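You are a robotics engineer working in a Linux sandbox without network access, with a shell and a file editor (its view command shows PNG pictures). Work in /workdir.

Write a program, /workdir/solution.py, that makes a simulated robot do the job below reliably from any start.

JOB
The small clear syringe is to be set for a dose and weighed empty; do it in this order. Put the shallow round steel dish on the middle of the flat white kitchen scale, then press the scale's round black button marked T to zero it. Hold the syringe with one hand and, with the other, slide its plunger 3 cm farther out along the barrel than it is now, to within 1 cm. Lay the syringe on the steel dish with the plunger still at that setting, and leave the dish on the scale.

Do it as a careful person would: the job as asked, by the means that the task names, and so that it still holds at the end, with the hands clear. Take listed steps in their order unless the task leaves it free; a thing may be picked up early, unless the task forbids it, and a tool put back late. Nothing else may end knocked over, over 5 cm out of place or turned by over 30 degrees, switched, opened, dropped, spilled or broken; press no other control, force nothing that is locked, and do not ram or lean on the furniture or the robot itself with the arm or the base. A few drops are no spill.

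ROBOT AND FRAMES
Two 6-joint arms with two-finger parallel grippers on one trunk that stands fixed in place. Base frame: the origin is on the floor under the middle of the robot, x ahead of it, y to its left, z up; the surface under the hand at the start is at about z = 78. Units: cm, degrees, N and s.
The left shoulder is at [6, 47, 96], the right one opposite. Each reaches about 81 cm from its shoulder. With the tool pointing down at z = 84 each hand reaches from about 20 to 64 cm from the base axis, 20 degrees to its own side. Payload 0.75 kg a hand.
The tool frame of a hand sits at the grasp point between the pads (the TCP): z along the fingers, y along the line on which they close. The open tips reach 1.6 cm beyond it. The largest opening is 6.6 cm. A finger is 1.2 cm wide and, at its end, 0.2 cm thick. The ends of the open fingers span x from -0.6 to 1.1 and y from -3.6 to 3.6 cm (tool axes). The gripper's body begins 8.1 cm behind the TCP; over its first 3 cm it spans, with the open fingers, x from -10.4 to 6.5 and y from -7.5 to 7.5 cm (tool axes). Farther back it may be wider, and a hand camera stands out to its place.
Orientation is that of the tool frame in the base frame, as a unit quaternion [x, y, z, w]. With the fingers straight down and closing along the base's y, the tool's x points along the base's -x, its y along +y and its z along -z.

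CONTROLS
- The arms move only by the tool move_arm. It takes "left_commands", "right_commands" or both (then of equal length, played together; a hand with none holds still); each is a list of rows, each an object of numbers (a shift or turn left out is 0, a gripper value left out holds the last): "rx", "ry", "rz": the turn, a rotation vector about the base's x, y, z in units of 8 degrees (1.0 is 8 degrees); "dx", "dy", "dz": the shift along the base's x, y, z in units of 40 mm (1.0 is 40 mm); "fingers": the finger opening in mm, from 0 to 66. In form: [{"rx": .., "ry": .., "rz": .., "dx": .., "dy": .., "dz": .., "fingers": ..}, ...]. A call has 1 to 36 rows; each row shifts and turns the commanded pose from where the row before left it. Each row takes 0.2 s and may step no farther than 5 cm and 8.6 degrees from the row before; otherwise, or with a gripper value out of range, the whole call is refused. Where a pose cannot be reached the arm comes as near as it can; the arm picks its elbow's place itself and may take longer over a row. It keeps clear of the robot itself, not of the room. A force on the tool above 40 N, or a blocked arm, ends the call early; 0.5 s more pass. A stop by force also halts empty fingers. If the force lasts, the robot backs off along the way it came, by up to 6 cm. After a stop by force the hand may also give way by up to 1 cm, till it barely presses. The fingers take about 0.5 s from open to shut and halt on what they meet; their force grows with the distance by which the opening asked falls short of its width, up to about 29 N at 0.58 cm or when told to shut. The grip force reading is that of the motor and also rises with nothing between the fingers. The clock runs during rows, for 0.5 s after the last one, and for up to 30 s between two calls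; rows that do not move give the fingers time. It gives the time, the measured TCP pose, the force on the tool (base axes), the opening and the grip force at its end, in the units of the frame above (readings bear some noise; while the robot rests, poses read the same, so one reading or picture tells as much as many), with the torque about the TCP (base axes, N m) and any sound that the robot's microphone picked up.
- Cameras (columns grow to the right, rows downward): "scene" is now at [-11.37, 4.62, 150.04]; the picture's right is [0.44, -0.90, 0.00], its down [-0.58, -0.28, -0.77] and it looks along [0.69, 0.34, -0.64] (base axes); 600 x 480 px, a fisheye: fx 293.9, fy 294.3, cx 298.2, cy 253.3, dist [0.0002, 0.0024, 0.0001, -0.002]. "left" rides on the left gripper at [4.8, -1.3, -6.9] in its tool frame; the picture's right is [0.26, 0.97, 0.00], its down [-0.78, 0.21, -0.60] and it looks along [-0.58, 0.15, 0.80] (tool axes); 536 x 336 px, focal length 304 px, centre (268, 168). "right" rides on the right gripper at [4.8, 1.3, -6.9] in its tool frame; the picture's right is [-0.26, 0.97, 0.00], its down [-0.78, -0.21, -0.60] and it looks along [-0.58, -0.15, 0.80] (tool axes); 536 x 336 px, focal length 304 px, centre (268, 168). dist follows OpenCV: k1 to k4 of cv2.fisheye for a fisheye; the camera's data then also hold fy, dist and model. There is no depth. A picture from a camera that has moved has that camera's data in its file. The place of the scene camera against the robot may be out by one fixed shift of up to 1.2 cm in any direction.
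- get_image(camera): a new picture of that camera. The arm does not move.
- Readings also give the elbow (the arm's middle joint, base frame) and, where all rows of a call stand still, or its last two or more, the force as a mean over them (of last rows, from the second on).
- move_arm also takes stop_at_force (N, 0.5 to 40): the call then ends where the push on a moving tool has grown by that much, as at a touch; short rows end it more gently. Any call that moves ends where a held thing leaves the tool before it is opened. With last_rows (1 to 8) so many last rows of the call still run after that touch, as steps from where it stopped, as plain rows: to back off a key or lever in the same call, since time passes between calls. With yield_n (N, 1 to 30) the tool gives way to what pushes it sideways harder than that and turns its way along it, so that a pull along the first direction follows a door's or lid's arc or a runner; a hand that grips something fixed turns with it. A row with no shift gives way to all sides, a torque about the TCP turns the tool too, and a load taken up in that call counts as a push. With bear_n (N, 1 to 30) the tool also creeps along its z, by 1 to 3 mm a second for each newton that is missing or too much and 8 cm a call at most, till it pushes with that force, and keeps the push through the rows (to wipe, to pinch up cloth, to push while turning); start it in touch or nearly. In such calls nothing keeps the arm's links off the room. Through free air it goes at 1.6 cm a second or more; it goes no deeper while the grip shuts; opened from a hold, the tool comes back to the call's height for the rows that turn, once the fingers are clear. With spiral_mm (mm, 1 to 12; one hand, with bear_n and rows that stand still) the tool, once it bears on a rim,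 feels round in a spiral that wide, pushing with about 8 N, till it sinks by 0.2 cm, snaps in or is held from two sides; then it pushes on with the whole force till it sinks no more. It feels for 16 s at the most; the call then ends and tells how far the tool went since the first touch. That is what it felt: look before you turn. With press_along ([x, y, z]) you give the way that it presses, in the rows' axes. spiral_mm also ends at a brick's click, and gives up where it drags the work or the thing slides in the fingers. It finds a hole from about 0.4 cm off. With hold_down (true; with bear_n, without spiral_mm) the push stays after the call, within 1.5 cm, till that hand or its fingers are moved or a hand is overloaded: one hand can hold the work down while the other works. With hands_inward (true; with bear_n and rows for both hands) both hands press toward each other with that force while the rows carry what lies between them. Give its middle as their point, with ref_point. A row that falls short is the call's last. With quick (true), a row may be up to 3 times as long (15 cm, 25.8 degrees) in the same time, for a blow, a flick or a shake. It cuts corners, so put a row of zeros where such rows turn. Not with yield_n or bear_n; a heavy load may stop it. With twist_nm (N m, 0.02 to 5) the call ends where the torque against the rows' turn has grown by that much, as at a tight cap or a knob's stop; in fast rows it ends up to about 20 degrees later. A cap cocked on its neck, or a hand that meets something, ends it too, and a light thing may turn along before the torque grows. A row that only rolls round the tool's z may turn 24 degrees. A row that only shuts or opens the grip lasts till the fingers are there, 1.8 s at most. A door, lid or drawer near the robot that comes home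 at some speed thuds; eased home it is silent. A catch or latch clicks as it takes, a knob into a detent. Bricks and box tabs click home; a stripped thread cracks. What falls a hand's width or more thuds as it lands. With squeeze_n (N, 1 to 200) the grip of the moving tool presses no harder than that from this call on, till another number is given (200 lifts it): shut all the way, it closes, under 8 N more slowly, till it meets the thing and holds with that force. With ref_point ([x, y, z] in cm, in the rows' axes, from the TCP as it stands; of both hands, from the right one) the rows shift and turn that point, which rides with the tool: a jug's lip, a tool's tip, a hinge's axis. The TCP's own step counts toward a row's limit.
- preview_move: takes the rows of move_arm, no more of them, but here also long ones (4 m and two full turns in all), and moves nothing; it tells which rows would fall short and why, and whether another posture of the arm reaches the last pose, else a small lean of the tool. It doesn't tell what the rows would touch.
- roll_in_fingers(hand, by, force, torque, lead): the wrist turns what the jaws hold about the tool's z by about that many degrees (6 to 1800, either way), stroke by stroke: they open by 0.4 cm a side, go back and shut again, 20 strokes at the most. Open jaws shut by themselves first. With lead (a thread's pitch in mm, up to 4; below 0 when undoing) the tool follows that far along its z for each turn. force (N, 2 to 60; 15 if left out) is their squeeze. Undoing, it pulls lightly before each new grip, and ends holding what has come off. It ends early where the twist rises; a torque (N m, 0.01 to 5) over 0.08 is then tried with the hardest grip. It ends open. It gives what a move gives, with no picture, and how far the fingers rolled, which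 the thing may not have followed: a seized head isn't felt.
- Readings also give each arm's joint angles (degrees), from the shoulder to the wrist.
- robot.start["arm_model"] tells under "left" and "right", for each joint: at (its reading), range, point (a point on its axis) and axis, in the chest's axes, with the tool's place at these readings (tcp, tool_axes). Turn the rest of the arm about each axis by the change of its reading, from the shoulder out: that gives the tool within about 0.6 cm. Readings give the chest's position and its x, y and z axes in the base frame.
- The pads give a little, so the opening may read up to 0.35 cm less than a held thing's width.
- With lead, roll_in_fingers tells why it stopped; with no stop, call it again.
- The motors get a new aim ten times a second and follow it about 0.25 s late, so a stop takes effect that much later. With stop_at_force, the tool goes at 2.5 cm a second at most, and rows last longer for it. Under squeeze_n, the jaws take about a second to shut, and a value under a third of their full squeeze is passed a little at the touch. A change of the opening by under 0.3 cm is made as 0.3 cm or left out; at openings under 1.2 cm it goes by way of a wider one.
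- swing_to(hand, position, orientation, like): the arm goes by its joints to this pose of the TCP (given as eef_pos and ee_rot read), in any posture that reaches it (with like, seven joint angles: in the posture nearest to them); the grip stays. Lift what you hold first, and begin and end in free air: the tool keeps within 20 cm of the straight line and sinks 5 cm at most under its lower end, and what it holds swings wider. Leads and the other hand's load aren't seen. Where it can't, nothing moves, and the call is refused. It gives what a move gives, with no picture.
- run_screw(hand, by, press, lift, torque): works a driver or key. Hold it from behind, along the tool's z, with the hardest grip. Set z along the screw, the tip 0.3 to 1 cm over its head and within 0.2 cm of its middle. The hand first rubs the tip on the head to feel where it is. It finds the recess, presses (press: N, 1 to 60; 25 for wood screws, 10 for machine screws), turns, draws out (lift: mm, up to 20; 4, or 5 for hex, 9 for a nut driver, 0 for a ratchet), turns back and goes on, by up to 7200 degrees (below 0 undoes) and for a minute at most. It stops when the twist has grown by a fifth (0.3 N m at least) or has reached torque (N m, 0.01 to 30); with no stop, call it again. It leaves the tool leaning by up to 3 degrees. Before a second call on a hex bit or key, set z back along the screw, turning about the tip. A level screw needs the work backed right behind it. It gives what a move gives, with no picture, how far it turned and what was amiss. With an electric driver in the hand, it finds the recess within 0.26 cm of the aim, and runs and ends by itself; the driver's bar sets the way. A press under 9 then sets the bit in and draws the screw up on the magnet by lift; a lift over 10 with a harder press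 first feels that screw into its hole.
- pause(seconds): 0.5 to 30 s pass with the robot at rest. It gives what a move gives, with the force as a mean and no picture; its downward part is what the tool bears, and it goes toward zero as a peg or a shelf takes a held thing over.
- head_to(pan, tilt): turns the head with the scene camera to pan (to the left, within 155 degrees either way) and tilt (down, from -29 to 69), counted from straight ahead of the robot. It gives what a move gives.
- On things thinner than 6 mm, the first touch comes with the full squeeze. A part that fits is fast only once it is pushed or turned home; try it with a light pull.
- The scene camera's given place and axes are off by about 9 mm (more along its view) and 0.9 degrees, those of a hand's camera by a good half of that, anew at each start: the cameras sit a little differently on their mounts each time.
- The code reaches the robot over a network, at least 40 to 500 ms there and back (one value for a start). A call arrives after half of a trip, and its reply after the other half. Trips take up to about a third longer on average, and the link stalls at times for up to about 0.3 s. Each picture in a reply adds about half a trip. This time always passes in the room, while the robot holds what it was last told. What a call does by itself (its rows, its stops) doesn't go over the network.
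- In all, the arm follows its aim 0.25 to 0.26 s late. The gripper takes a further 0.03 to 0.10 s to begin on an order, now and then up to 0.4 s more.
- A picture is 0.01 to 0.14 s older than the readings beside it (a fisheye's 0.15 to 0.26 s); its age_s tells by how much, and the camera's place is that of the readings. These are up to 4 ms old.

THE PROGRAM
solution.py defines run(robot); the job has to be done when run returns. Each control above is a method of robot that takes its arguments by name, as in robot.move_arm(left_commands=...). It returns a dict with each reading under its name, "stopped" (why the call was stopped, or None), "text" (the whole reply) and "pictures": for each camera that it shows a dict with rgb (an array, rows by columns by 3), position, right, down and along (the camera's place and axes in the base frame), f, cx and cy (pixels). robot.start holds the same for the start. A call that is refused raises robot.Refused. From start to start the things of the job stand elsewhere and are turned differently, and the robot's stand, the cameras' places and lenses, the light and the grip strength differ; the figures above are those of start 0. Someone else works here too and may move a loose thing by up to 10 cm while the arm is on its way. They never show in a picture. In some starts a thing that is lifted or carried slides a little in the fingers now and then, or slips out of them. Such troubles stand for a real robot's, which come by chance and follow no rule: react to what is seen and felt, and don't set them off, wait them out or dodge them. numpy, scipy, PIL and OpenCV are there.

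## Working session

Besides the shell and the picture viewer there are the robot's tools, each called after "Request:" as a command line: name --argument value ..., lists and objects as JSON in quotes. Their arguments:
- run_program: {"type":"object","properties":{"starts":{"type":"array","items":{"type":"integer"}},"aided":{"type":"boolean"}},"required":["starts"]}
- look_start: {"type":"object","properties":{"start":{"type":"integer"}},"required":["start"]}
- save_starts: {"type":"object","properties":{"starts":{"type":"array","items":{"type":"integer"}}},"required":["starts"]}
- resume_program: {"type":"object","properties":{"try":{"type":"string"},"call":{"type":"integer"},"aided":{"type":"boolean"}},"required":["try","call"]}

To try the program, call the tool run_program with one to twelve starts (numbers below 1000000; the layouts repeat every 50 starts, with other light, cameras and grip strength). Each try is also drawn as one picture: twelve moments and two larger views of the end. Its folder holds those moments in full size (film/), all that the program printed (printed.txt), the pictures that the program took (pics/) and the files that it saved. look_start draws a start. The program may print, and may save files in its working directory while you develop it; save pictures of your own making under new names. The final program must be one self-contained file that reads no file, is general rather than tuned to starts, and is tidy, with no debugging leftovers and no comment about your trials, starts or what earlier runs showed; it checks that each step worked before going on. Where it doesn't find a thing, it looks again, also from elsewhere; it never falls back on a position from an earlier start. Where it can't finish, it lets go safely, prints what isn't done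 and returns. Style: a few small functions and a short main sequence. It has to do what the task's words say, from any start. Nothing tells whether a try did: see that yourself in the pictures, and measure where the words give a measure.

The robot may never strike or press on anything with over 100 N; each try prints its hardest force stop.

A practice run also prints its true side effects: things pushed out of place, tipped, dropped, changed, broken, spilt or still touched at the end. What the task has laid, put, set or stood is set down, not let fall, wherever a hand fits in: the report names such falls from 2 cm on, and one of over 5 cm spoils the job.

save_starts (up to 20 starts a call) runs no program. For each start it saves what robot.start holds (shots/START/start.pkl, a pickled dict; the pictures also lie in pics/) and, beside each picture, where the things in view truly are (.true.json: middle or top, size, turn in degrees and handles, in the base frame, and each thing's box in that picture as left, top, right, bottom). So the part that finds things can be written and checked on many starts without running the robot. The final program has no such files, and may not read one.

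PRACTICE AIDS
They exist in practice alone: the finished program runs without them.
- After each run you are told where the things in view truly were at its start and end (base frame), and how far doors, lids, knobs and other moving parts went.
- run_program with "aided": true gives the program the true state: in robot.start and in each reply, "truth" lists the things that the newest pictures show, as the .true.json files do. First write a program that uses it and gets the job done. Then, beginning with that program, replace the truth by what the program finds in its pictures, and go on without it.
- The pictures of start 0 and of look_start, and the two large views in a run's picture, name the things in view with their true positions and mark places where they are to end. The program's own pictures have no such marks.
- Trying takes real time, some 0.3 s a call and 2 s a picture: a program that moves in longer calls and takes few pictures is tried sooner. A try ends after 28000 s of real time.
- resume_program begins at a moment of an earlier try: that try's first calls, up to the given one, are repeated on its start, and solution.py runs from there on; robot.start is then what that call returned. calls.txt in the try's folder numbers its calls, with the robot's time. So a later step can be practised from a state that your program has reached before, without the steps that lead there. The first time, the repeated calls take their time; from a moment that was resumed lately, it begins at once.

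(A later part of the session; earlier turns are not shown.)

Request:
run_program --starts '[40,41,42,43,44,45,46,47,48,49]' --aided false

```text
start 40: the program ran to its end; ended at 338 s after 265 calls; force stops 0; side effects: none; picture: runs/030_start40/film.png
truly, at the start (base frame, cm): screw dish middle [45.8, -13.1, 79.2], turned 92.0 degrees; kitchen scale pan top [50.0, 5.2, 79.8], turned 180.0 degrees; kitchen scale tare button middle [44.5, 15.6, 79.9], slid to -0.0 (shut 0.0, open 0.2); syringe middle [48.8, -25.9, 78.8], turned -12.0 degrees; syringe plunger middle [52.1, -26.6, 78.9], slid to 1.0 (shut 0.0, open 5.4); kitchen scale middle [50.0, 7.0, 78.9], turned 180.0 degrees; striped mug middle [63.6, -45.9, 82.5], turned -149.0 degrees; blue screwdriver middle [73.7, -30.6, 78.7], turned -172.0 degrees; flat brush middle [70.8, -37.7, 78.4], turned -170.0 degrees; pocket torch middle [72.2, -16.2, 79.7], turned 20.0 degrees; drip grid middle [50.9, -64.9, 81.3], turned 180.0 degrees; espresso cup middle [68.0, 0.0, 80.8], turned -160.0 degrees; grey screwdriver middle [84.9, -28.0, 79.1], turned -178.0 degrees; drip tray middle [60.2, -66.3, 80.5], slid to 11.5 (shut 0.0, open 23.0); casing screw middle [65.7, 23.7, 78.2], turned -20.0 degrees; grounds box middle [64.0, -67.4, 83.3], turned 180.0 degrees
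truly, at the end (base frame, cm): screw dish middle [49.9, 5.3, 81.0], turned 99.0 degrees; kitchen scale pan top [50.0, 5.2, 79.8], turned 180.0 degrees; kitchen scale tare button middle [44.5, 15.6, 79.9], slid to -0.0 (shut 0.0, open 0.2); syringe middle [49.9, 7.0, 82.9], turned -90.0 degrees; syringe plunger middle [49.9, 0.7, 82.7], slid to 3.88 (shut 0.0, open 5.4); cup size dial middle [61.8, -57.5, 105.6], turned to 0.0 degrees (shut 0.0, open 120.0); kitchen scale middle [50.0, 7.0, 78.9], turned 180.0 degrees; hex key middle [60.5, 51.5, 78.2], turned -65.0 degrees; drip grid middle [50.9, -64.9, 81.3], turned 180.0 degrees; striped mug middle [63.6, -45.9, 82.5], turned -149.0 degrees; pliers middle [65.2, 34.2, 78.8], turned 158.0 degrees; casing screw middle [65.7, 23.7, 78.2], turned -20.0 degrees
truly, parts that move: kitchen scale tare button slides from 0 (shut) to 2 (open) mm: -0 at the start, -0 to 2 on the way, -0 at the end; syringe plunger slides from 0 (shut) to 54 (open) mm: 10 at the start, 10 to 38.8 on the way, 38.8 at the end; drip tray slides from 0 (shut) to 230 (open) mm: 115 at the start, 115 to 115 on the way, 115 at the end; torch switch slides from 0 (shut) to 6 (open) mm: -0 at the start, -0 to -0 on the way, -0 at the end; cup size dial turns from 0 (shut) to 120 (open) degrees: 0 at the start, 0 to 0 on the way, 0 at the end
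Done.

start 41: the program ran to its end; ended at 426 s after 301 calls; force stops 0; side effects: none; picture: runs/030_start41/film.png
truly, at the start (base frame, cm): screw dish middle [41.0, -7.0, 79.2], turned 180.0 degrees; kitchen scale pan top [50.0, 10.2, 79.8], turned 180.0 degrees; kitchen scale tare button middle [44.5, 20.6, 79.9], slid to -0.0 (shut 0.0, open 0.2); syringe middle [48.3, -23.0, 78.8], turned -170.0 degrees; syringe plunger middle [44.9, -23.6, 78.9], slid to 1.0 (shut 0.0, open 5.4); kitchen scale middle [50.0, 12.0, 78.9], turned 180.0 degrees; striped mug middle [63.6, -40.9, 82.5], turned -149.0 degrees; drip grid middle [51.0, -59.9, 81.3], turned 180.0 degrees; blue screwdriver middle [73.7, -25.6, 78.7], turned -172.0 degrees; flat brush middle [70.8, -32.7, 78.4], turned -170.0 degrees; espresso cup middle [68.0, 5.0, 80.8], turned -160.0 degrees; drip tray middle [60.2, -61.3, 80.5], slid to 11.5 (shut 0.0, open 23.0); pocket torch middle [72.2, -11.2, 79.7], turned 20.0 degrees; grounds box middle [64.0, -62.4, 83.3], turned 180.0 degrees; casing screw middle [65.7, 28.7, 78.2], turned -20.0 degrees; grey screwdriver middle [84.9, -23.0, 79.1], turned -178.0 degrees
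truly, at the end (base frame, cm): screw dish middle [49.3, 10.4, 81.0], turned -152.0 degrees; kitchen scale pan top [50.0, 10.2, 79.8], turned 180.0 degrees; kitchen scale tare button middle [44.5, 20.6, 79.9], slid to -0.0 (shut 0.0, open 0.2); syringe middle [49.0, 12.6, 82.9], turned -88.0 degrees; syringe plunger middle [49.2, 6.1, 82.7], slid to 4.12 (shut 0.0, open 5.4); cup size dial middle [61.8, -52.5, 105.6], turned to 0.0 degrees (shut 0.0, open 120.0); kitchen scale middle [50.0, 12.0, 78.9], turned 180.0 degrees; drip grid middle [51.0, -59.9, 81.3], turned 180.0 degrees; striped mug middle [63.6, -40.9, 82.5], turned -149.0 degrees; hex key middle [60.5, 56.5, 78.2], turned -65.0 degrees; casing screw middle [65.7, 28.7, 78.2], turned -20.0 degrees; pliers middle [65.2, 39.2, 78.8], turned 158.0 degrees
truly, parts that move: kitchen scale tare button slides from 0 (shut) to 2 (open) mm: -0 at the start, -0 to 2 on the way, -0 at the end; syringe plunger slides from 0 (shut) to 54 (open) mm: 10 at the start, 9 to 41.2 on the way, 41.2 at the end; drip tray slides from 0 (shut) to 230 (open) mm: 115 at the start, 115 to 115 on the way, 115 at the end; torch switch slides from 0 (shut) to 6 (open) mm: -0 at the start, -0 to -0 on the way, -0 at the end; cup size dial turns from 0 (shut) to 120 (open) degrees: 0 at the start, 0 to 0 on the way, 0 at the end
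Done.

start 42: the program ran to its end; ended at 381 s after 267 calls; force stops 0; side effects: none; picture: runs/030_start42/film.png
truly, at the start (base frame, cm): screw dish middle [33.9, 4.8, 79.2], turned -88.0 degrees; kitchen scale pan top [50.0, 15.2, 79.8], turned 180.0 degrees; kitchen scale tare button middle [44.5, 25.6, 79.9], slid to -0.0 (shut 0.0, open 0.2); syringe middle [44.0, -6.5, 78.8], turned -87.0 degrees; syringe plunger middle [44.2, -9.9, 78.9], slid to 1.0 (shut 0.0, open 5.4); kitchen scale middle [50.0, 17.0, 78.9], turned 180.0 degrees; espresso cup middle [68.0, 10.0, 80.8], turned -160.0 degrees; casing screw middle [65.7, 33.7, 78.2], turned -20.0 degrees; casing screw middle [68.6, 31.9, 78.2], turned -125.0 degrees; espresso cup middle [76.0, 15.0, 80.8], turned -90.0 degrees; torch switch middle [71.3, -6.5, 81.6], slid to -0.0 (shut 0.0, open 0.6); pocket torch middle [72.2, -6.2, 79.7], turned 20.0 degrees; casing screw middle [72.1, 34.2, 78.2], turned -80.0 degrees; casing screw middle [74.3, 32.7, 78.2], turned -160.0 degrees; pliers middle [65.2, 44.2, 78.8], turned 158.0 degrees; worn piston seal middle [78.0, 26.0, 78.2], turned 180.0 degrees
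truly, at the end (base frame, cm): screw dish middle [49.9, 16.1, 81.0], turned -70.0 degrees; kitchen scale pan top [50.0, 15.2, 79.8], turned 180.0 degrees; kitchen scale tare button middle [44.5, 25.6, 79.9], slid to -0.0 (shut 0.0, open 0.2); syringe middle [49.5, 17.9, 82.9], turned -89.0 degrees; syringe plunger middle [49.6, 11.7, 82.7], slid to 3.77 (shut 0.0, open 5.4); kitchen scale middle [50.0, 17.0, 78.9], turned 180.0 degrees; drip grid middle [51.0, -54.9, 81.3], turned 180.0 degrees; cup size dial middle [61.8, -47.5, 105.6], turned to 0.0 degrees (shut 0.0, open 120.0); striped mug middle [63.6, -35.9, 82.5], turned -149.0 degrees; casing screw middle [65.7, 33.7, 78.2], turned -20.0 degrees; drip tray middle [60.2, -56.3, 80.5], slid to 11.5 (shut 0.0, open 23.0); aroma dial middle [61.7, -63.5, 105.3], turned to 0.0 degrees (shut 0.0, open 120.0); pliers middle [65.2, 44.2, 78.8], turned 158.0 degrees
truly, parts that move: kitchen scale tare button slides from 0 (shut) to 2 (open) mm: -0 at the start, -0 to 2 on the way, -0 at the end; syringe plunger slides from 0 (shut) to 54 (open) mm: 10 at the start, 9.3 to 37.7 on the way, 37.7 at the end; torch switch slides from 0 (shut) to 6 (open) mm: -0 at the start, -0 to -0 on the way, -0 at the end; coffee spout slides from 0 (shut) to 12 (open) mm: 0 at the start, 0 to 0 on the way, 0 at the end; drip tray slides from 0 (shut) to 230 (open) mm: 115 at the start, 115 to 115 on the way, 115 at the end; aroma dial turns from 0 (shut) to 120 (open) degrees: 0 at the start, 0 to 0 on the way, 0 at the end; cup size dial turns from 0 (shut) to 120 (open) degrees: 0 at the start, 0 to 0 on the way, 0 at the end
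Done.

start 43: the program ran to its end; ended at 316 s after 255 calls; force stops 0; side effects: none; picture: runs/030_start43/film.png
truly, at the start (base frame, cm): screw dish middle [30.9, -8.7, 79.2], turned 52.0 degrees; kitchen scale pan top [40.0, 10.2, 79.8], turned 180.0 degrees; kitchen scale tare button middle [34.5, 20.6, 79.9], slid to -0.0 (shut 0.0, open 0.2); syringe middle [45.3, -11.3, 78.8], turned -71.0 degrees; syringe plunger middle [46.4, -14.5, 78.9], slid to 1.0 (shut 0.0, open 5.4); kitchen scale middle [40.0, 12.0, 78.9], turned 180.0 degrees; torch switch middle [61.3, -11.5, 81.6], slid to -0.0 (shut 0.0, open 0.6); striped mug middle [53.6, -40.9, 82.5], turned -149.0 degrees; blue screwdriver middle [63.7, -25.6, 78.7], turned -172.0 degrees; pocket torch middle [62.2, -11.1, 79.7], turned 20.0 degrees; flat brush middle [60.8, -32.7, 78.4], turned -170.0 degrees; cup size dial middle [51.8, -52.5, 105.6], turned to 0.0 degrees (shut 0.0, open 120.0); grey screwdriver middle [74.9, -23.0, 79.1], turned -178.0 degrees; espresso cup middle [58.0, 5.0, 80.8], turned -160.0 degrees; lid middle [75.0, 0.0, 93.3], turned -100.0 degrees; drip grid middle [41.0, -59.9, 81.3], turned 180.0 degrees
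truly, at the end (base frame, cm): screw dish middle [39.0, 10.2, 81.0], turned 67.0 degrees; kitchen scale pan top [40.0, 10.2, 79.8], turned 180.0 degrees; kitchen scale tare button middle [34.5, 20.6, 79.9], slid to -0.0 (shut 0.0, open 0.2); syringe middle [38.2, 13.0, 82.9], turned -91.0 degrees; syringe plunger middle [38.1, 6.3, 82.7], slid to 4.3 (shut 0.0, open 5.4); striped mug middle [53.6, -40.9, 82.5], turned -149.0 degrees; coffee spout middle [49.2, -60.6, 92.6], slid to 0.0 (shut 0.0, open 1.2); drip grid middle [41.0, -59.9, 81.3], turned 180.0 degrees; kitchen scale middle [40.0, 12.0, 78.9], turned 180.0 degrees; casing screw middle [55.7, 28.7, 78.2], turned -20.0 degrees; pliers middle [55.2, 39.2, 78.8], turned 158.0 degrees; hex key middle [50.5, 56.5, 78.2], turned -65.0 degrees; casing screw middle [58.6, 26.9, 78.2], turned -125.0 degrees; drip tray middle [50.2, -61.2, 80.5], slid to 11.5 (shut 0.0, open 23.0); flat brush middle [60.8, -32.7, 78.4], turned -170.0 degrees; blue screwdriver middle [63.7, -25.6, 78.7], turned -172.0 degrees
truly, parts that move: kitchen scale tare button slides from 0 (shut) to 2 (open) mm: -0 at the start, -0 to 2 on the way, -0 at the end; syringe plunger slides from 0 (shut) to 54 (open) mm: 10 at the start, 10 to 43 on the way, 43 at the end; torch switch slides from 0 (shut) to 6 (open) mm: -0 at the start, -0 to -0 on the way, -0 at the end; cup size dial turns from 0 (shut) to 120 (open) degrees: 0 at the start, 0 to 0 on the way, 0 at the end; drip tray slides from 0 (shut) to 230 (open) mm: 115 at the start, 115 to 115 on the way, 115 at the end; aroma dial turns from 0 (shut) to 120 (open) degrees: 0 at the start, 0 to 0 on the way, 0 at the end; coffee spout slides from 0 (shut) to 12 (open) mm: 0 at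 the start, 0 to 0 on the way, 0 at the end
Done.

start 44: the program ran to its end; ended at 312 s after 251 calls; force stops 0; side effects: none; picture: runs/030_start44/film.png
truly, at the start (base frame, cm): screw dish middle [34.6, -10.7, 79.2], turned 2.0 degrees; kitchen scale pan top [45.0, 5.2, 79.8], turned 180.0 degrees; kitchen scale tare button middle [39.5, 15.6, 79.9], slid to -0.0 (shut 0.0, open 0.2); syringe middle [41.7, -26.4, 78.8], turned -48.0 degrees; syringe plunger middle [44.0, -28.9, 78.9], slid to 1.0 (shut 0.0, open 5.4); kitchen scale middle [45.0, 7.0, 78.9], turned 180.0 degrees; espresso cup middle [63.0, 0.0, 80.8], turned -160.0 degrees; striped mug middle [58.6, -45.9, 82.5], turned -149.0 degrees; casing screw middle [60.7, 23.7, 78.2], turned -20.0 degrees; torch switch middle [66.3, -16.5, 81.6], slid to -0.0 (shut 0.0, open 0.6); blue screwdriver middle [68.7, -30.6, 78.7], turned -172.0 degrees; espresso cup middle [71.0, 5.0, 80.8], turned -90.0 degrees; drip grid middle [45.9, -64.9, 81.3], turned 180.0 degrees; coffee spout middle [54.2, -65.6, 92.6], slid to 0.0 (shut 0.0, open 1.2); casing screw middle [63.6, 21.9, 78.2], turned -125.0 degrees; pocket torch middle [67.2, -16.1, 79.7], turned 20.0 degrees
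truly, at the end (base frame, cm): screw dish middle [45.1, 5.4, 81.0], turned 20.0 degrees; kitchen scale pan top [45.0, 5.2, 79.8], turned 180.0 degrees; kitchen scale tare button middle [39.5, 15.6, 79.9], slid to -0.0 (shut 0.0, open 0.2); syringe middle [45.2, 7.4, 82.9], turned -89.0 degrees; syringe plunger middle [45.3, 0.9, 82.7], slid to 4.06 (shut 0.0, open 5.4); striped mug middle [58.6, -45.9, 82.5], turned -149.0 degrees; hex key middle [55.5, 51.5, 78.2], turned -65.0 degrees; kitchen scale middle [45.0, 7.0, 78.9], turned 180.0 degrees; pliers middle [60.2, 34.2, 78.8], turned 158.0 degrees; drip grid middle [45.9, -64.9, 81.3], turned 180.0 degrees; casing screw middle [60.7, 23.7, 78.2], turned -20.0 degrees; flat screwdriver middle [63.0, 44.5, 79.5], turned -163.0 degrees; blue screwdriver middle [68.7, -30.6, 78.7], turned -172.0 degrees; casing screw middle [63.6, 21.9, 78.2], turned -125.0 degrees; flat brush middle [65.8, -37.7, 78.4], turned -170.0 degrees
truly, parts that move: kitchen scale tare button slides from 0 (shut) to 2 (open) mm: -0 at the start, -0 to 2 on the way, -0 at the end; syringe plunger slides from 0 (shut) to 54 (open) mm: 10 at the start, 9.4 to 40.7 on the way, 40.6 at the end; torch switch slides from 0 (shut) to 6 (open) mm: -0 at the start, -0 to -0 on the way, -0 at the end; coffee spout slides from 0 (shut) to 12 (open) mm: 0 at the start, 0 to 0 on the way, 0 at the end; drip tray slides from 0 (shut) to 230 (open) mm: 115 at the start, 115 to 115 on the way, 115 at the end
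Done.

start 45: the program ran to its end; ended at 343 s after 265 calls; force stops 0; side effects: none; picture: runs/030_start45/film.png
truly, at the start (base frame, cm): screw dish middle [37.9, -13.4, 79.2], turned 84.0 degrees; kitchen scale pan top [50.0, 5.2, 79.8], turned 180.0 degrees; kitchen scale tare button middle [44.5, 15.6, 79.9], slid to -0.0 (shut 0.0, open 0.2); syringe middle [49.0, -23.7, 78.8], turned 169.0 degrees; syringe plunger middle [45.7, -23.0, 78.9], slid to 1.0 (shut 0.0, open 5.4); striped mug middle [63.6, -45.9, 82.5], turned -149.0 degrees; coffee spout middle [59.2, -65.6, 92.6], slid to 0.0 (shut 0.0, open 1.2); kitchen scale middle [50.0, 7.0, 78.9], turned 180.0 degrees; drip grid middle [50.9, -64.9, 81.3], turned 180.0 degrees; blue screwdriver middle [73.7, -30.6, 78.7], turned -172.0 degrees; flat brush middle [70.8, -37.7, 78.4], turned -170.0 degrees; aroma dial middle [61.7, -73.5, 105.3], turned to 0.0 degrees (shut 0.0, open 120.0); drip tray middle [60.2, -66.3, 80.5], slid to 11.5 (shut 0.0, open 23.0); grounds box middle [64.0, -67.4, 83.3], turned 180.0 degrees; pocket torch middle [72.2, -16.2, 79.7], turned 20.0 degrees
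truly, at the end (base frame, cm): screw dish middle [49.1, 4.8, 81.0], turned 99.0 degrees; kitchen scale pan top [50.0, 5.2, 79.8], turned 180.0 degrees; kitchen scale tare button middle [44.5, 15.6, 79.9], slid to -0.0 (shut 0.0, open 0.2); syringe middle [49.1, 6.5, 82.9], turned -90.0 degrees; syringe plunger middle [49.1, -0.1, 82.6], slid to 4.25 (shut 0.0, open 5.4); cup size dial middle [61.8, -57.5, 105.6], turned to 0.0 degrees (shut 0.0, open 120.0); kitchen scale middle [50.0, 7.0, 78.9], turned 180.0 degrees; striped mug middle [63.6, -45.9, 82.5], turned -149.0 degrees; drip grid middle [50.9, -64.9, 81.3], turned 180.0 degrees; pliers middle [65.2, 34.2, 78.8], turned 158.0 degrees; casing screw middle [65.7, 23.7, 78.2], turned -20.0 degrees
truly, parts that move: kitchen scale tare button slides from 0 (shut) to 2 (open) mm: -0 at the start, -0 to 2 on the way, -0 at the end; syringe plunger slides from 0 (shut) to 54 (open) mm: 10 at the start, 10 to 42.5 on the way, 42.5 at the end; coffee spout slides from 0 (shut) to 12 (open) mm: 0 at the start, 0 to 0 on the way, 0 at the end; aroma dial turns from 0 (shut) to 120 (open) degrees: 0 at the start, 0 to 0 on the way, 0 at the end; drip tray slides from 0 (shut) to 230 (open) mm: 115 at the start, 115 to 115 on the way, 115 at the end; torch switch slides from 0 (shut) to 6 (open) mm: -0 at the start, -0 to -0 on the way, -0 at the end; cup size dial turns from 0 (shut) to 120 (open) degrees: 0 at the start, 0 to 0 on the way, 0 at the end
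Done.

start 46: the program ran to its end; ended at 361 s after 256 calls; force stops 0; side effects: none; picture: runs/030_start46/film.png
truly, at the start (base frame, cm): screw dish middle [29.2, -2.1, 79.2], turned -73.0 degrees; kitchen scale pan top [45.0, 15.2, 79.8], turned 180.0 degrees; kitchen scale tare button middle [39.5, 25.6, 79.9], slid to -0.0 (shut 0.0, open 0.2); syringe middle [43.4, -13.0, 78.8], turned 104.0 degrees; syringe plunger middle [42.6, -9.7, 78.9], slid to 1.0 (shut 0.0, open 5.4); kitchen scale middle [45.0, 17.0, 78.9], turned 180.0 degrees
truly, at the end (base frame, cm): screw dish middle [44.9, 15.6, 81.0], turned -50.0 degrees; kitchen scale pan top [45.0, 15.2, 79.8], turned 180.0 degrees; kitchen scale tare button middle [39.5, 25.6, 79.9], slid to -0.0 (shut 0.0, open 0.2); syringe middle [44.6, 17.4, 82.9], turned -85.0 degrees; syringe plunger middle [45.1, 11.0, 82.6], slid to 3.97 (shut 0.0, open 5.4); cup size dial middle [56.8, -47.5, 105.6], turned to 0.0 degrees (shut 0.0, open 120.0); kitchen scale middle [45.0, 17.0, 78.9], turned 180.0 degrees; drip grid middle [46.0, -54.9, 81.3], turned 180.0 degrees; striped mug middle [58.6, -35.9, 82.5], turned -149.0 degrees; casing screw middle [60.7, 33.7, 78.2], turned -20.0 degrees; drip tray middle [55.2, -56.3, 80.5], slid to 11.5 (shut 0.0, open 23.0); pliers middle [60.2, 44.2, 78.8], turned 158.0 degrees; casing screw middle [63.6, 31.9, 78.2], turned -125.0 degrees; grounds box middle [59.0, -57.4, 83.3], turned 180.0 degrees; hex key middle [55.5, 61.5, 78.2], turned -65.0 degrees; casing screw middle [67.1, 34.2, 78.2], turned -80.0 degrees
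truly, parts that move: kitchen scale tare button slides from 0 (shut) to 2 (open) mm: -0 at the start, -0 to 2 on the way, -0 at the end; syringe plunger slides from 0 (shut) to 54 (open) mm: 10 at the start, 10 to 39.7 on the way, 39.7 at the end; torch switch slides from 0 (shut) to 6 (open) mm: -0 at the start, -0 to -0 on the way, -0 at the end; drip tray slides from 0 (shut) to 230 (open) mm: 115 at the start, 115 to 115 on the way, 115 at the end; aroma dial turns from 0 (shut) to 120 (open) degrees: 0 at the start, 0 to 0 on the way, 0 at the end; cup size dial turns from 0 (shut) to 120 (open) degrees: 0 at the start, 0 to 0 on the way, 0 at the end
Done.

start 47: the program ran to its end; ended at 340 s after 258 calls; force stops 0; side effects: none; picture: runs/030_start47/film.png
truly, at the start (base frame, cm): screw dish middle [40.8, -16.0, 79.2], turned 14.0 degrees; kitchen scale pan top [45.0, 5.2, 79.8], turned 180.0 degrees; kitchen scale tare button middle [39.5, 15.6, 79.9], slid to -0.0 (shut 0.0, open 0.2); syringe middle [52.0, -26.6, 78.8], turned -179.0 degrees; syringe plunger middle [48.6, -26.7, 78.9], slid to 1.0 (shut 0.0, open 5.4); kitchen scale middle [45.0, 7.0, 78.9], turned 180.0 degrees; cup size dial middle [56.8, -57.5, 105.6], turned to 0.0 degrees (shut 0.0, open 120.0); striped mug middle [58.6, -45.9, 82.5], turned -149.0 degrees; coffee spout middle [54.2, -65.6, 92.6], slid to 0.0 (shut 0.0, open 1.2); espresso cup middle [63.0, 0.0, 80.8], turned -160.0 degrees; blue screwdriver middle [68.7, -30.6, 78.7], turned -172.0 degrees; flat brush middle [65.8, -37.7, 78.4], turned -170.0 degrees; drip grid middle [45.9, -64.9, 81.3], turned 180.0 degrees; casing screw middle [60.7, 23.7, 78.2], turned -20.0 degrees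; pocket torch middle [67.2, -16.1, 79.7], turned 20.0 degrees; casing screw middle [63.6, 21.9, 78.2], turned -125.0 degrees
truly, at the end (base frame, cm): screw dish middle [44.2, 5.7, 81.0], turned 23.0 degrees; kitchen scale pan top [45.0, 5.2, 79.8], turned 180.0 degrees; kitchen scale tare button middle [39.5, 15.6, 79.9], slid to -0.0 (shut 0.0, open 0.2); syringe middle [43.9, 7.5, 82.9], turned -88.0 degrees; syringe plunger middle [44.1, 0.8, 82.6], slid to 4.25 (shut 0.0, open 5.4); striped mug middle [58.6, -45.9, 82.5], turned -149.0 degrees; kitchen scale middle [45.0, 7.0, 78.9], turned 180.0 degrees; pliers middle [60.2, 34.2, 78.8], turned 158.0 degrees; drip grid middle [45.9, -64.9, 81.3], turned 180.0 degrees; flat screwdriver middle [63.0, 44.5, 79.5], turned -163.0 degrees; blue screwdriver middle [68.7, -30.6, 78.7], turned -172.0 degrees; flat brush middle [65.8, -37.7, 78.4], turned -170.0 degrees
truly, parts that move: kitchen scale tare button slides from 0 (shut) to 2 (open) mm: -0 at the start, -0 to 2 on the way, -0 at the end; syringe plunger slides from 0 (shut) to 54 (open) mm: 10 at the start, 10 to 42.5 on the way, 42.5 at the end; cup size dial turns from 0 (shut) to 120 (open) degrees: 0 at the start, 0 to 0 on the way, 0 at the end; coffee spout slides from 0 (shut) to 12 (open) mm: 0 at the start, 0 to 0 on the way, 0 at the end; torch switch slides from 0 (shut) to 6 (open) mm: -0 at the start, -0 to -0 on the way, -0 at the end; drip tray slides from 0 (shut) to 230 (open) mm: 115 at the start, 115 to 115 on the way, 115 at the end
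Done.

start 48: the program ran to its end; ended at 325 s after 261 calls; force stops 0; side effects: none; picture: runs/030_start48/film.png
truly, at the start (base frame, cm): screw dish middle [29.8, -13.4, 79.2], turned -32.0 degrees; kitchen scale pan top [45.0, 5.2, 79.8], turned 180.0 degrees; kitchen scale tare button middle [39.5, 15.6, 79.9], slid to -0.0 (shut 0.0, open 0.2); syringe middle [45.5, -14.3, 78.8], turned -80.0 degrees; syringe plunger middle [46.1, -17.7, 78.9], slid to 1.0 (shut 0.0, open 5.4); kitchen scale middle [45.0, 7.0, 78.9], turned 180.0 degrees; striped mug middle [58.6, -45.9, 82.5], turned -149.0 degrees; torch switch middle [66.3, -16.5, 81.6], slid to -0.0 (shut 0.0, open 0.6); blue screwdriver middle [68.7, -30.6, 78.7], turned -172.0 degrees; pocket torch middle [67.2, -16.1, 79.7], turned 20.0 degrees; flat brush middle [65.8, -37.7, 78.4], turned -170.0 degrees; cup size dial middle [56.8, -57.5, 105.6], turned to 0.0 degrees (shut 0.0, open 120.0); espresso cup middle [63.0, 0.0, 80.8], turned -160.0 degrees; casing screw middle [60.7, 23.7, 78.2], turned -20.0 degrees; casing screw middle [63.6, 21.9, 78.2], turned -125.0 degrees; grey screwdriver middle [79.9, -28.0, 79.1], turned -178.0 degrees
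truly, at the end (base frame, cm): screw dish middle [44.8, 5.0, 81.0], turned -9.0 degrees; kitchen scale pan top [45.0, 5.2, 79.8], turned 180.0 degrees; kitchen scale tare button middle [39.5, 15.6, 79.9], slid to -0.0 (shut 0.0, open 0.2); syringe middle [43.7, 7.0, 82.9], turned -90.0 degrees; syringe plunger middle [43.6, 0.7, 82.7], slid to 3.87 (shut 0.0, open 5.4); striped mug middle [58.6, -45.9, 82.5], turned -149.0 degrees; kitchen scale middle [45.0, 7.0, 78.9], turned 180.0 degrees; pliers middle [60.2, 34.2, 78.8], turned 158.0 degrees; drip grid middle [45.9, -64.9, 81.3], turned 180.0 degrees; flat screwdriver middle [63.0, 44.5, 79.5], turned -163.0 degrees; blue screwdriver middle [68.7, -30.6, 78.7], turned -172.0 degrees; flat brush middle [65.8, -37.7, 78.4], turned -170.0 degrees
truly, parts that move: kitchen scale tare button slides from 0 (shut) to 2 (open) mm: -0 at the start, -0 to 2 on the way, -0 at the end; syringe plunger slides from 0 (shut) to 54 (open) mm: 10 at the start, 9.9 to 38.8 on the way, 38.7 at the end; torch switch slides from 0 (shut) to 6 (open) mm: -0 at the start, -0 to -0 on the way, -0 at the end; cup size dial turns from 0 (shut) to 120 (open) degrees: 0 at the start, 0 to 0 on the way, 0 at the end; coffee spout slides from 0 (shut) to 12 (open) mm: 0 at the start, 0 to 0 on the way, 0 at the end
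Done.

start 49: the program ran to its end; ended at 526 s after 366 calls; force stops 0; side effects: none; picture: runs/030_start49/film.png
truly, at the start (base frame, cm): screw dish middle [37.8, -5.3, 79.2], turned 32.0 degrees; kitchen scale pan top [50.0, 15.2, 79.8], turned 180.0 degrees; kitchen scale tare button middle [44.5, 25.6, 79.9], slid to -0.0 (shut 0.0, open 0.2); syringe middle [55.5, -13.2, 78.8], turned 86.0 degrees; syringe plunger middle [55.7, -9.8, 78.9], slid to 1.0 (shut 0.0, open 5.4); kitchen scale middle [50.0, 17.0, 78.9], turned 180.0 degrees; torch switch middle [71.3, -6.5, 81.6], slid to -0.0 (shut 0.0, open 0.6); striped mug middle [63.6, -35.9, 82.5], turned -149.0 degrees; espresso cup middle [68.0, 10.0, 80.8], turned -160.0 degrees; pocket torch middle [72.2, -6.2, 79.7], turned 20.0 degrees; blue screwdriver middle [73.7, -20.6, 78.7], turned -172.0 degrees
truly, at the end (base frame, cm): screw dish middle [49.4, 14.7, 81.0], turned 50.0 degrees; kitchen scale pan top [50.0, 15.2, 79.8], turned 180.0 degrees; kitchen scale tare button middle [44.5, 25.6, 79.9], slid to -0.0 (shut 0.0, open 0.2); syringe middle [49.3, 16.4, 82.9], turned -87.0 degrees; syringe plunger middle [49.7, 10.0, 82.6], slid to 4.04 (shut 0.0, open 5.4); kitchen scale middle [50.0, 17.0, 78.9], turned 180.0 degrees; cup size dial middle [61.8, -47.5, 105.6], turned to 0.0 degrees (shut 0.0, open 120.0); drip grid middle [51.0, -54.9, 81.3], turned 180.0 degrees; striped mug middle [63.6, -35.9, 82.5], turned -149.0 degrees; casing screw middle [65.7, 33.7, 78.2], turned -20.0 degrees; drip tray middle [60.2, -56.3, 80.5], slid to 11.5 (shut 0.0, open 23.0); aroma dial middle [61.7, -63.5, 105.3], turned to 0.0 degrees (shut 0.0, open 120.0);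 pliers middle [65.2, 44.2, 78.8], turned 158.0 degrees
truly, parts that move: kitchen scale tare button slides from 0 (shut) to 2 (open) mm: -0 at the start, -0 to 2 on the way, -0 at the end; syringe plunger slides from 0 (shut) to 54 (open) mm: 10 at the start, 9.9 to 40.5 on the way, 40.4 at the end; torch switch slides from 0 (shut) to 6 (open) mm: -0 at the start, -0 to -0 on the way, -0 at the end; cup size dial turns from 0 (shut) to 120 (open) degrees: 0 at the start, 0 to 0 on the way, 0 at the end; coffee spout slides from 0 (shut) to 12 (open) mm: 0 at the start, 0 to 0 on the way, 0 at the end; drip tray slides from 0 (shut) to 230 (open) mm: 115 at the start, 115 to 115 on the way, 115 at the end; aroma dial turns from 0 (shut) to 120 (open) degrees: 0 at the start, 0 to 0 on the way, 0 at the end
Done.
```

View /workdir/runs/030_start49/film.png

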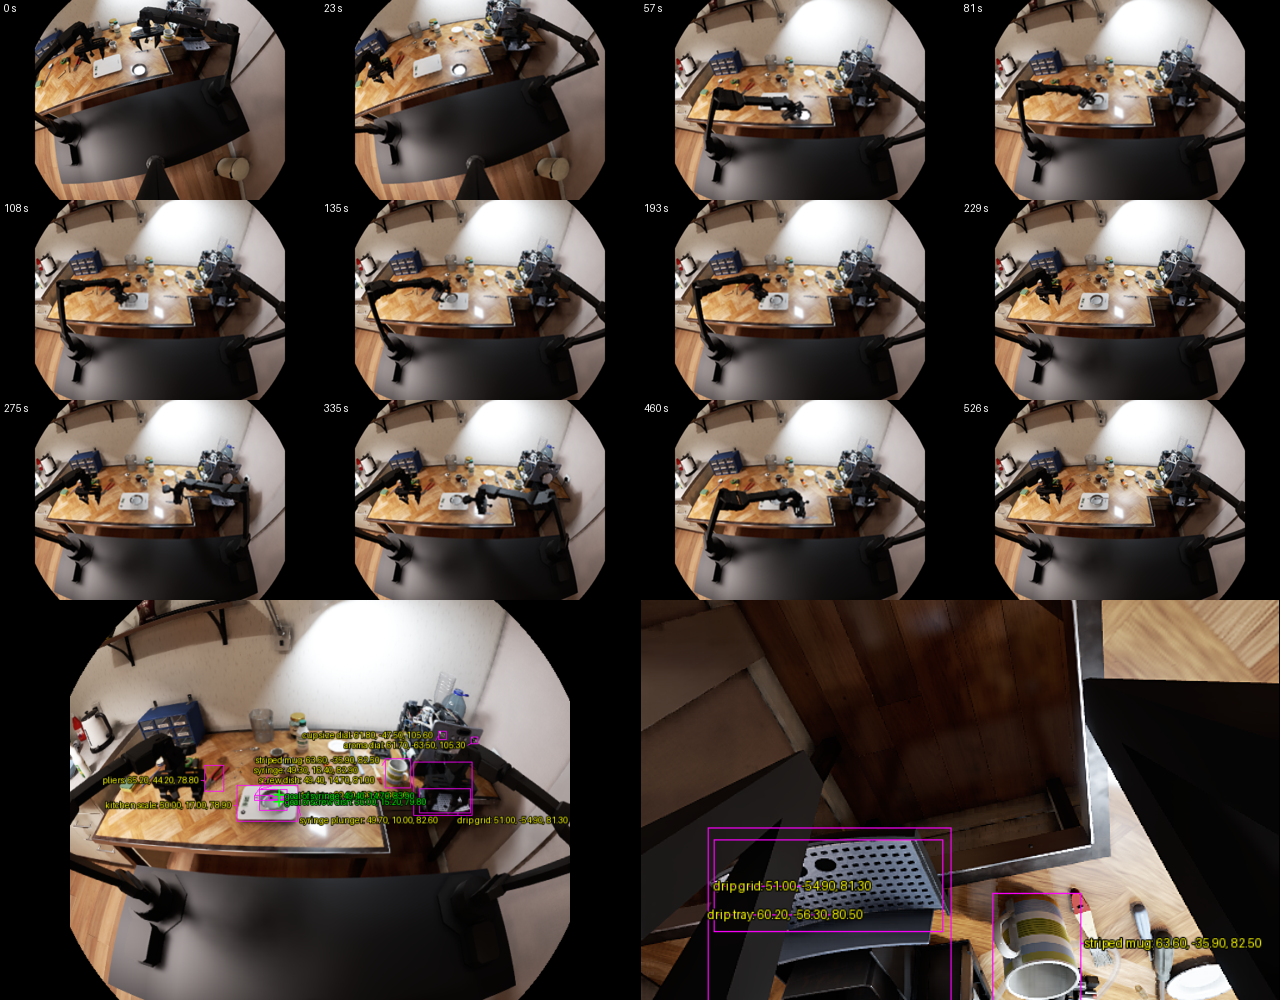

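```bash
cd /workdir && for s in 40 41 42 43 44 45 46 47 48 49; do d=runs/030_start$s; echo $s $(ls $d) "| pics:" $(ls $d/pics/*.png | wc -l) "|" $(cat $d/printed.txt); done; ls runs/030_start49/pics/*.png | xargs -n1 basename | tr '\n' ' '; echo; head -20 runs/030_start49/calls.txt; cmp solution.py runs/030_start49/solution.py && echo same
```

```text
40 calls.txt film film.png pics printed.txt solution.py | pics: 44 | Done.
41 calls.txt film film.png pics printed.txt solution.py | pics: 48 | Done.
42 calls.txt film film.png pics printed.txt solution.py | pics: 46 | Done.
43 calls.txt film film.png pics printed.txt solution.py | pics: 44 | Done.
44 calls.txt film film.png pics printed.txt solution.py | pics: 44 | Done.
45 calls.txt film film.png pics printed.txt solution.py | pics: 48 | Done.
46 calls.txt film film.png pics printed.txt solution.py | pics: 44 | Done.
47 calls.txt film film.png pics printed.txt solution.py | pics: 47 | Done.
48 calls.txt film film.png pics printed.txt solution.py | pics: 45 | Done.
49 calls.txt film film.png pics printed.txt solution.py | pics: 57 | Done.
000_left.png 000_right.png 000_scene.png 005_right.png 007_right.png 009_right.png 015_left.png 017_left.png 019_left.png 024_scene.png 026_left.png 028_left.png 033_scene.png 035_left.png 040_left.png 077_left.png 080_left.png 085_left.png 105_left.png 107_left.png 110_left.png 115_left.png 154_left.png 156_left.png 161_left.png 179_left.png 182_left.png 184_left.png 186_left.png 191_scene.png 194_right.png 196_right.png 198_right.png 200_right.png 205_scene.png 209_right.png 244_right.png 248_scene.png 252_right.png 289_right.png 291_right.png 293_right.png 295_right.png 301_left.png 319_right.png 350_right.png 352_right.png 355_left.png 357_left.png 362_left.png 379_left.png 397_left.png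 400_left.png 402_left.png 404_left.png 406_left.png 408_left.png 
1 1.3 s move_arm
2 3.5 s move_arm
3 5.8 s move_arm
4 6.1 s get_image
5 7.5 s move_arm
6 7.8 s get_image
7 9.3 s move_arm
8 9.5 s get_image
9 11.3 s move_arm
10 13.6 s move_arm
11 16.4 s move_arm
12 16.7 s get_image
13 18.1 s move_arm
14 18.4 s get_image
15 19.9 s move_arm
16 20.2 s get_image
17 23.4 s move_arm
18 24.9 s head_to
19 26.1 s pause
20 26.4 s get_image
same
```

```bash
cd /workdir && python3 - <<'E'
import cv2, numpy as np, glob, os
def tile(files, cols, out, size=(400,251)):
    ims=[]
    for f,l in files:
        im=cv2.resize(cv2.imread(f),size,interpolation=cv2.INTER_AREA)
        cv2.putText(im,l,(4,16),0,0.55,(0,255,255),2); ims.append(im)
    while len(ims)%cols: ims.append(np.zeros_like(ims[0]))
    cv2.imwrite(out,np.vstack([np.hstack(ims[i:i+cols]) for i in range(0,len(ims),cols)]))
d='runs/030_start49/pics/'
tile([(d+f'{n:03d}_left.png',str(n)) for n in (77,80,85,105,107,110,115,154,156,161,179,182,184,186,379,408)],4,'v/a.png')
E
```

```text
(no output)
```

View /workdir/v/a.png

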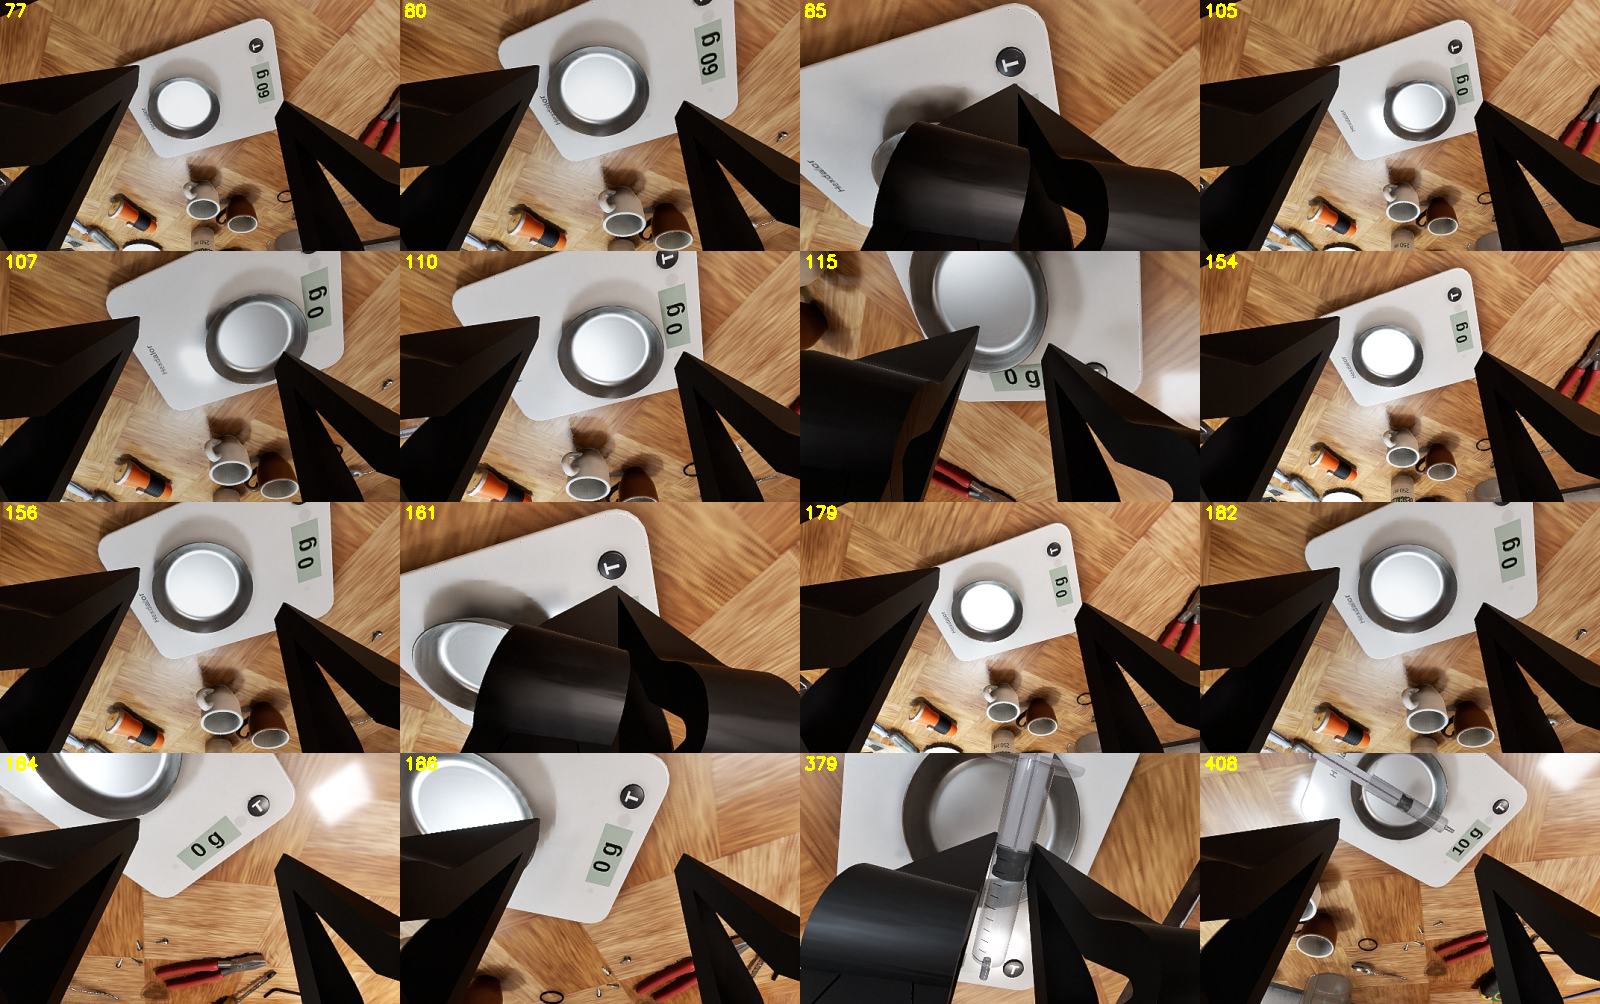

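```bash
cd /workdir && python3 - <<'E'
import cv2, numpy as np, glob, os
def tile(files, cols, out, size=(400,251)):
    ims=[]
    for f,l in files:
        im=cv2.resize(cv2.imread(f),size,interpolation=cv2.INTER_AREA)
        cv2.putText(im,l,(4,16),0,0.55,(0,255,255),2); ims.append(im)
    while len(ims)%cols: ims.append(np.zeros_like(ims[0]))
    cv2.imwrite(out,np.vstack([np.hstack(ims[i:i+cols]) for i in range(0,len(ims),cols)]))
files=[]
for s in range(40,50):
    p=sorted(glob.glob(f'runs/030_start{s}/pics/*.png'))
    p=[f for f in p if not os.path.basename(f).startswith('000')]
    # last left picture before the first right picture after calibration = display after taring
    k=next(i for i,f in enumerate(p) if i>10 and f.endswith('right.png'))
    z=[f for f in p[:k] if f.endswith('left.png')][-1]
    files+=[(z,f'{s} after T'),(p[-1],f'{s} end')]
tile(files,4,'v/a.png')
E
```

```text
(no output)
```

View /workdir/v/a.png

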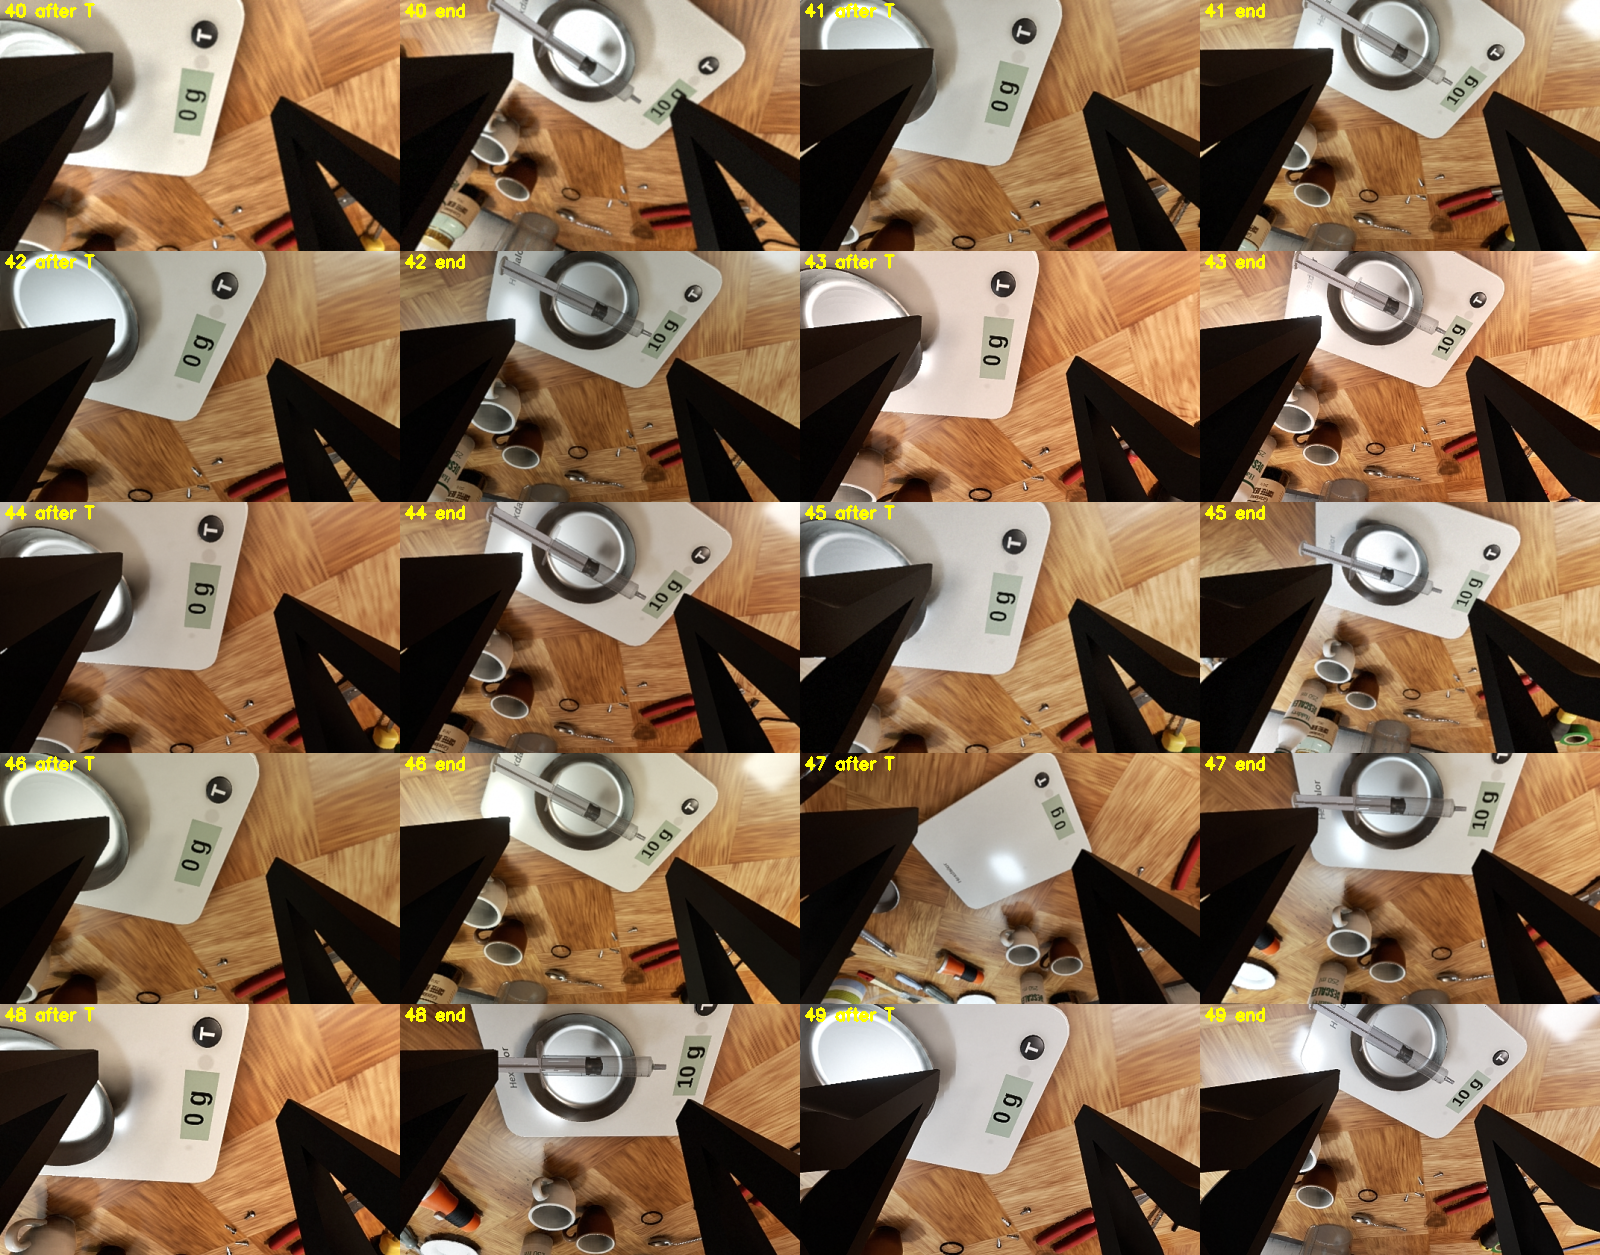

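```bash
cd /workdir && python3 - <<'E'
import cv2, numpy as np, glob, os
def tile(files, cols, out, size=(268,168)):
    ims=[]
    for f,l in files:
        im=cv2.resize(cv2.imread(f),size,interpolation=cv2.INTER_AREA)
        cv2.putText(im,l,(4,16),0,0.5,(0,255,255),2); ims.append(im)
    while len(ims)%cols: ims.append(np.zeros_like(ims[0]))
    cv2.imwrite(out,np.vstack([np.hstack(ims[i:i+cols]) for i in range(0,len(ims),cols)]))
for run,out in (('030_start41','v/a.png'),('029_start219','v/b.png')):
    p=sorted(glob.glob(f'runs/{run}/pics/*.png'))[9:]
    tile([(f,os.path.basename(f)[:-4]) for f in p],7,out)
E
```

```text
(no output)
```

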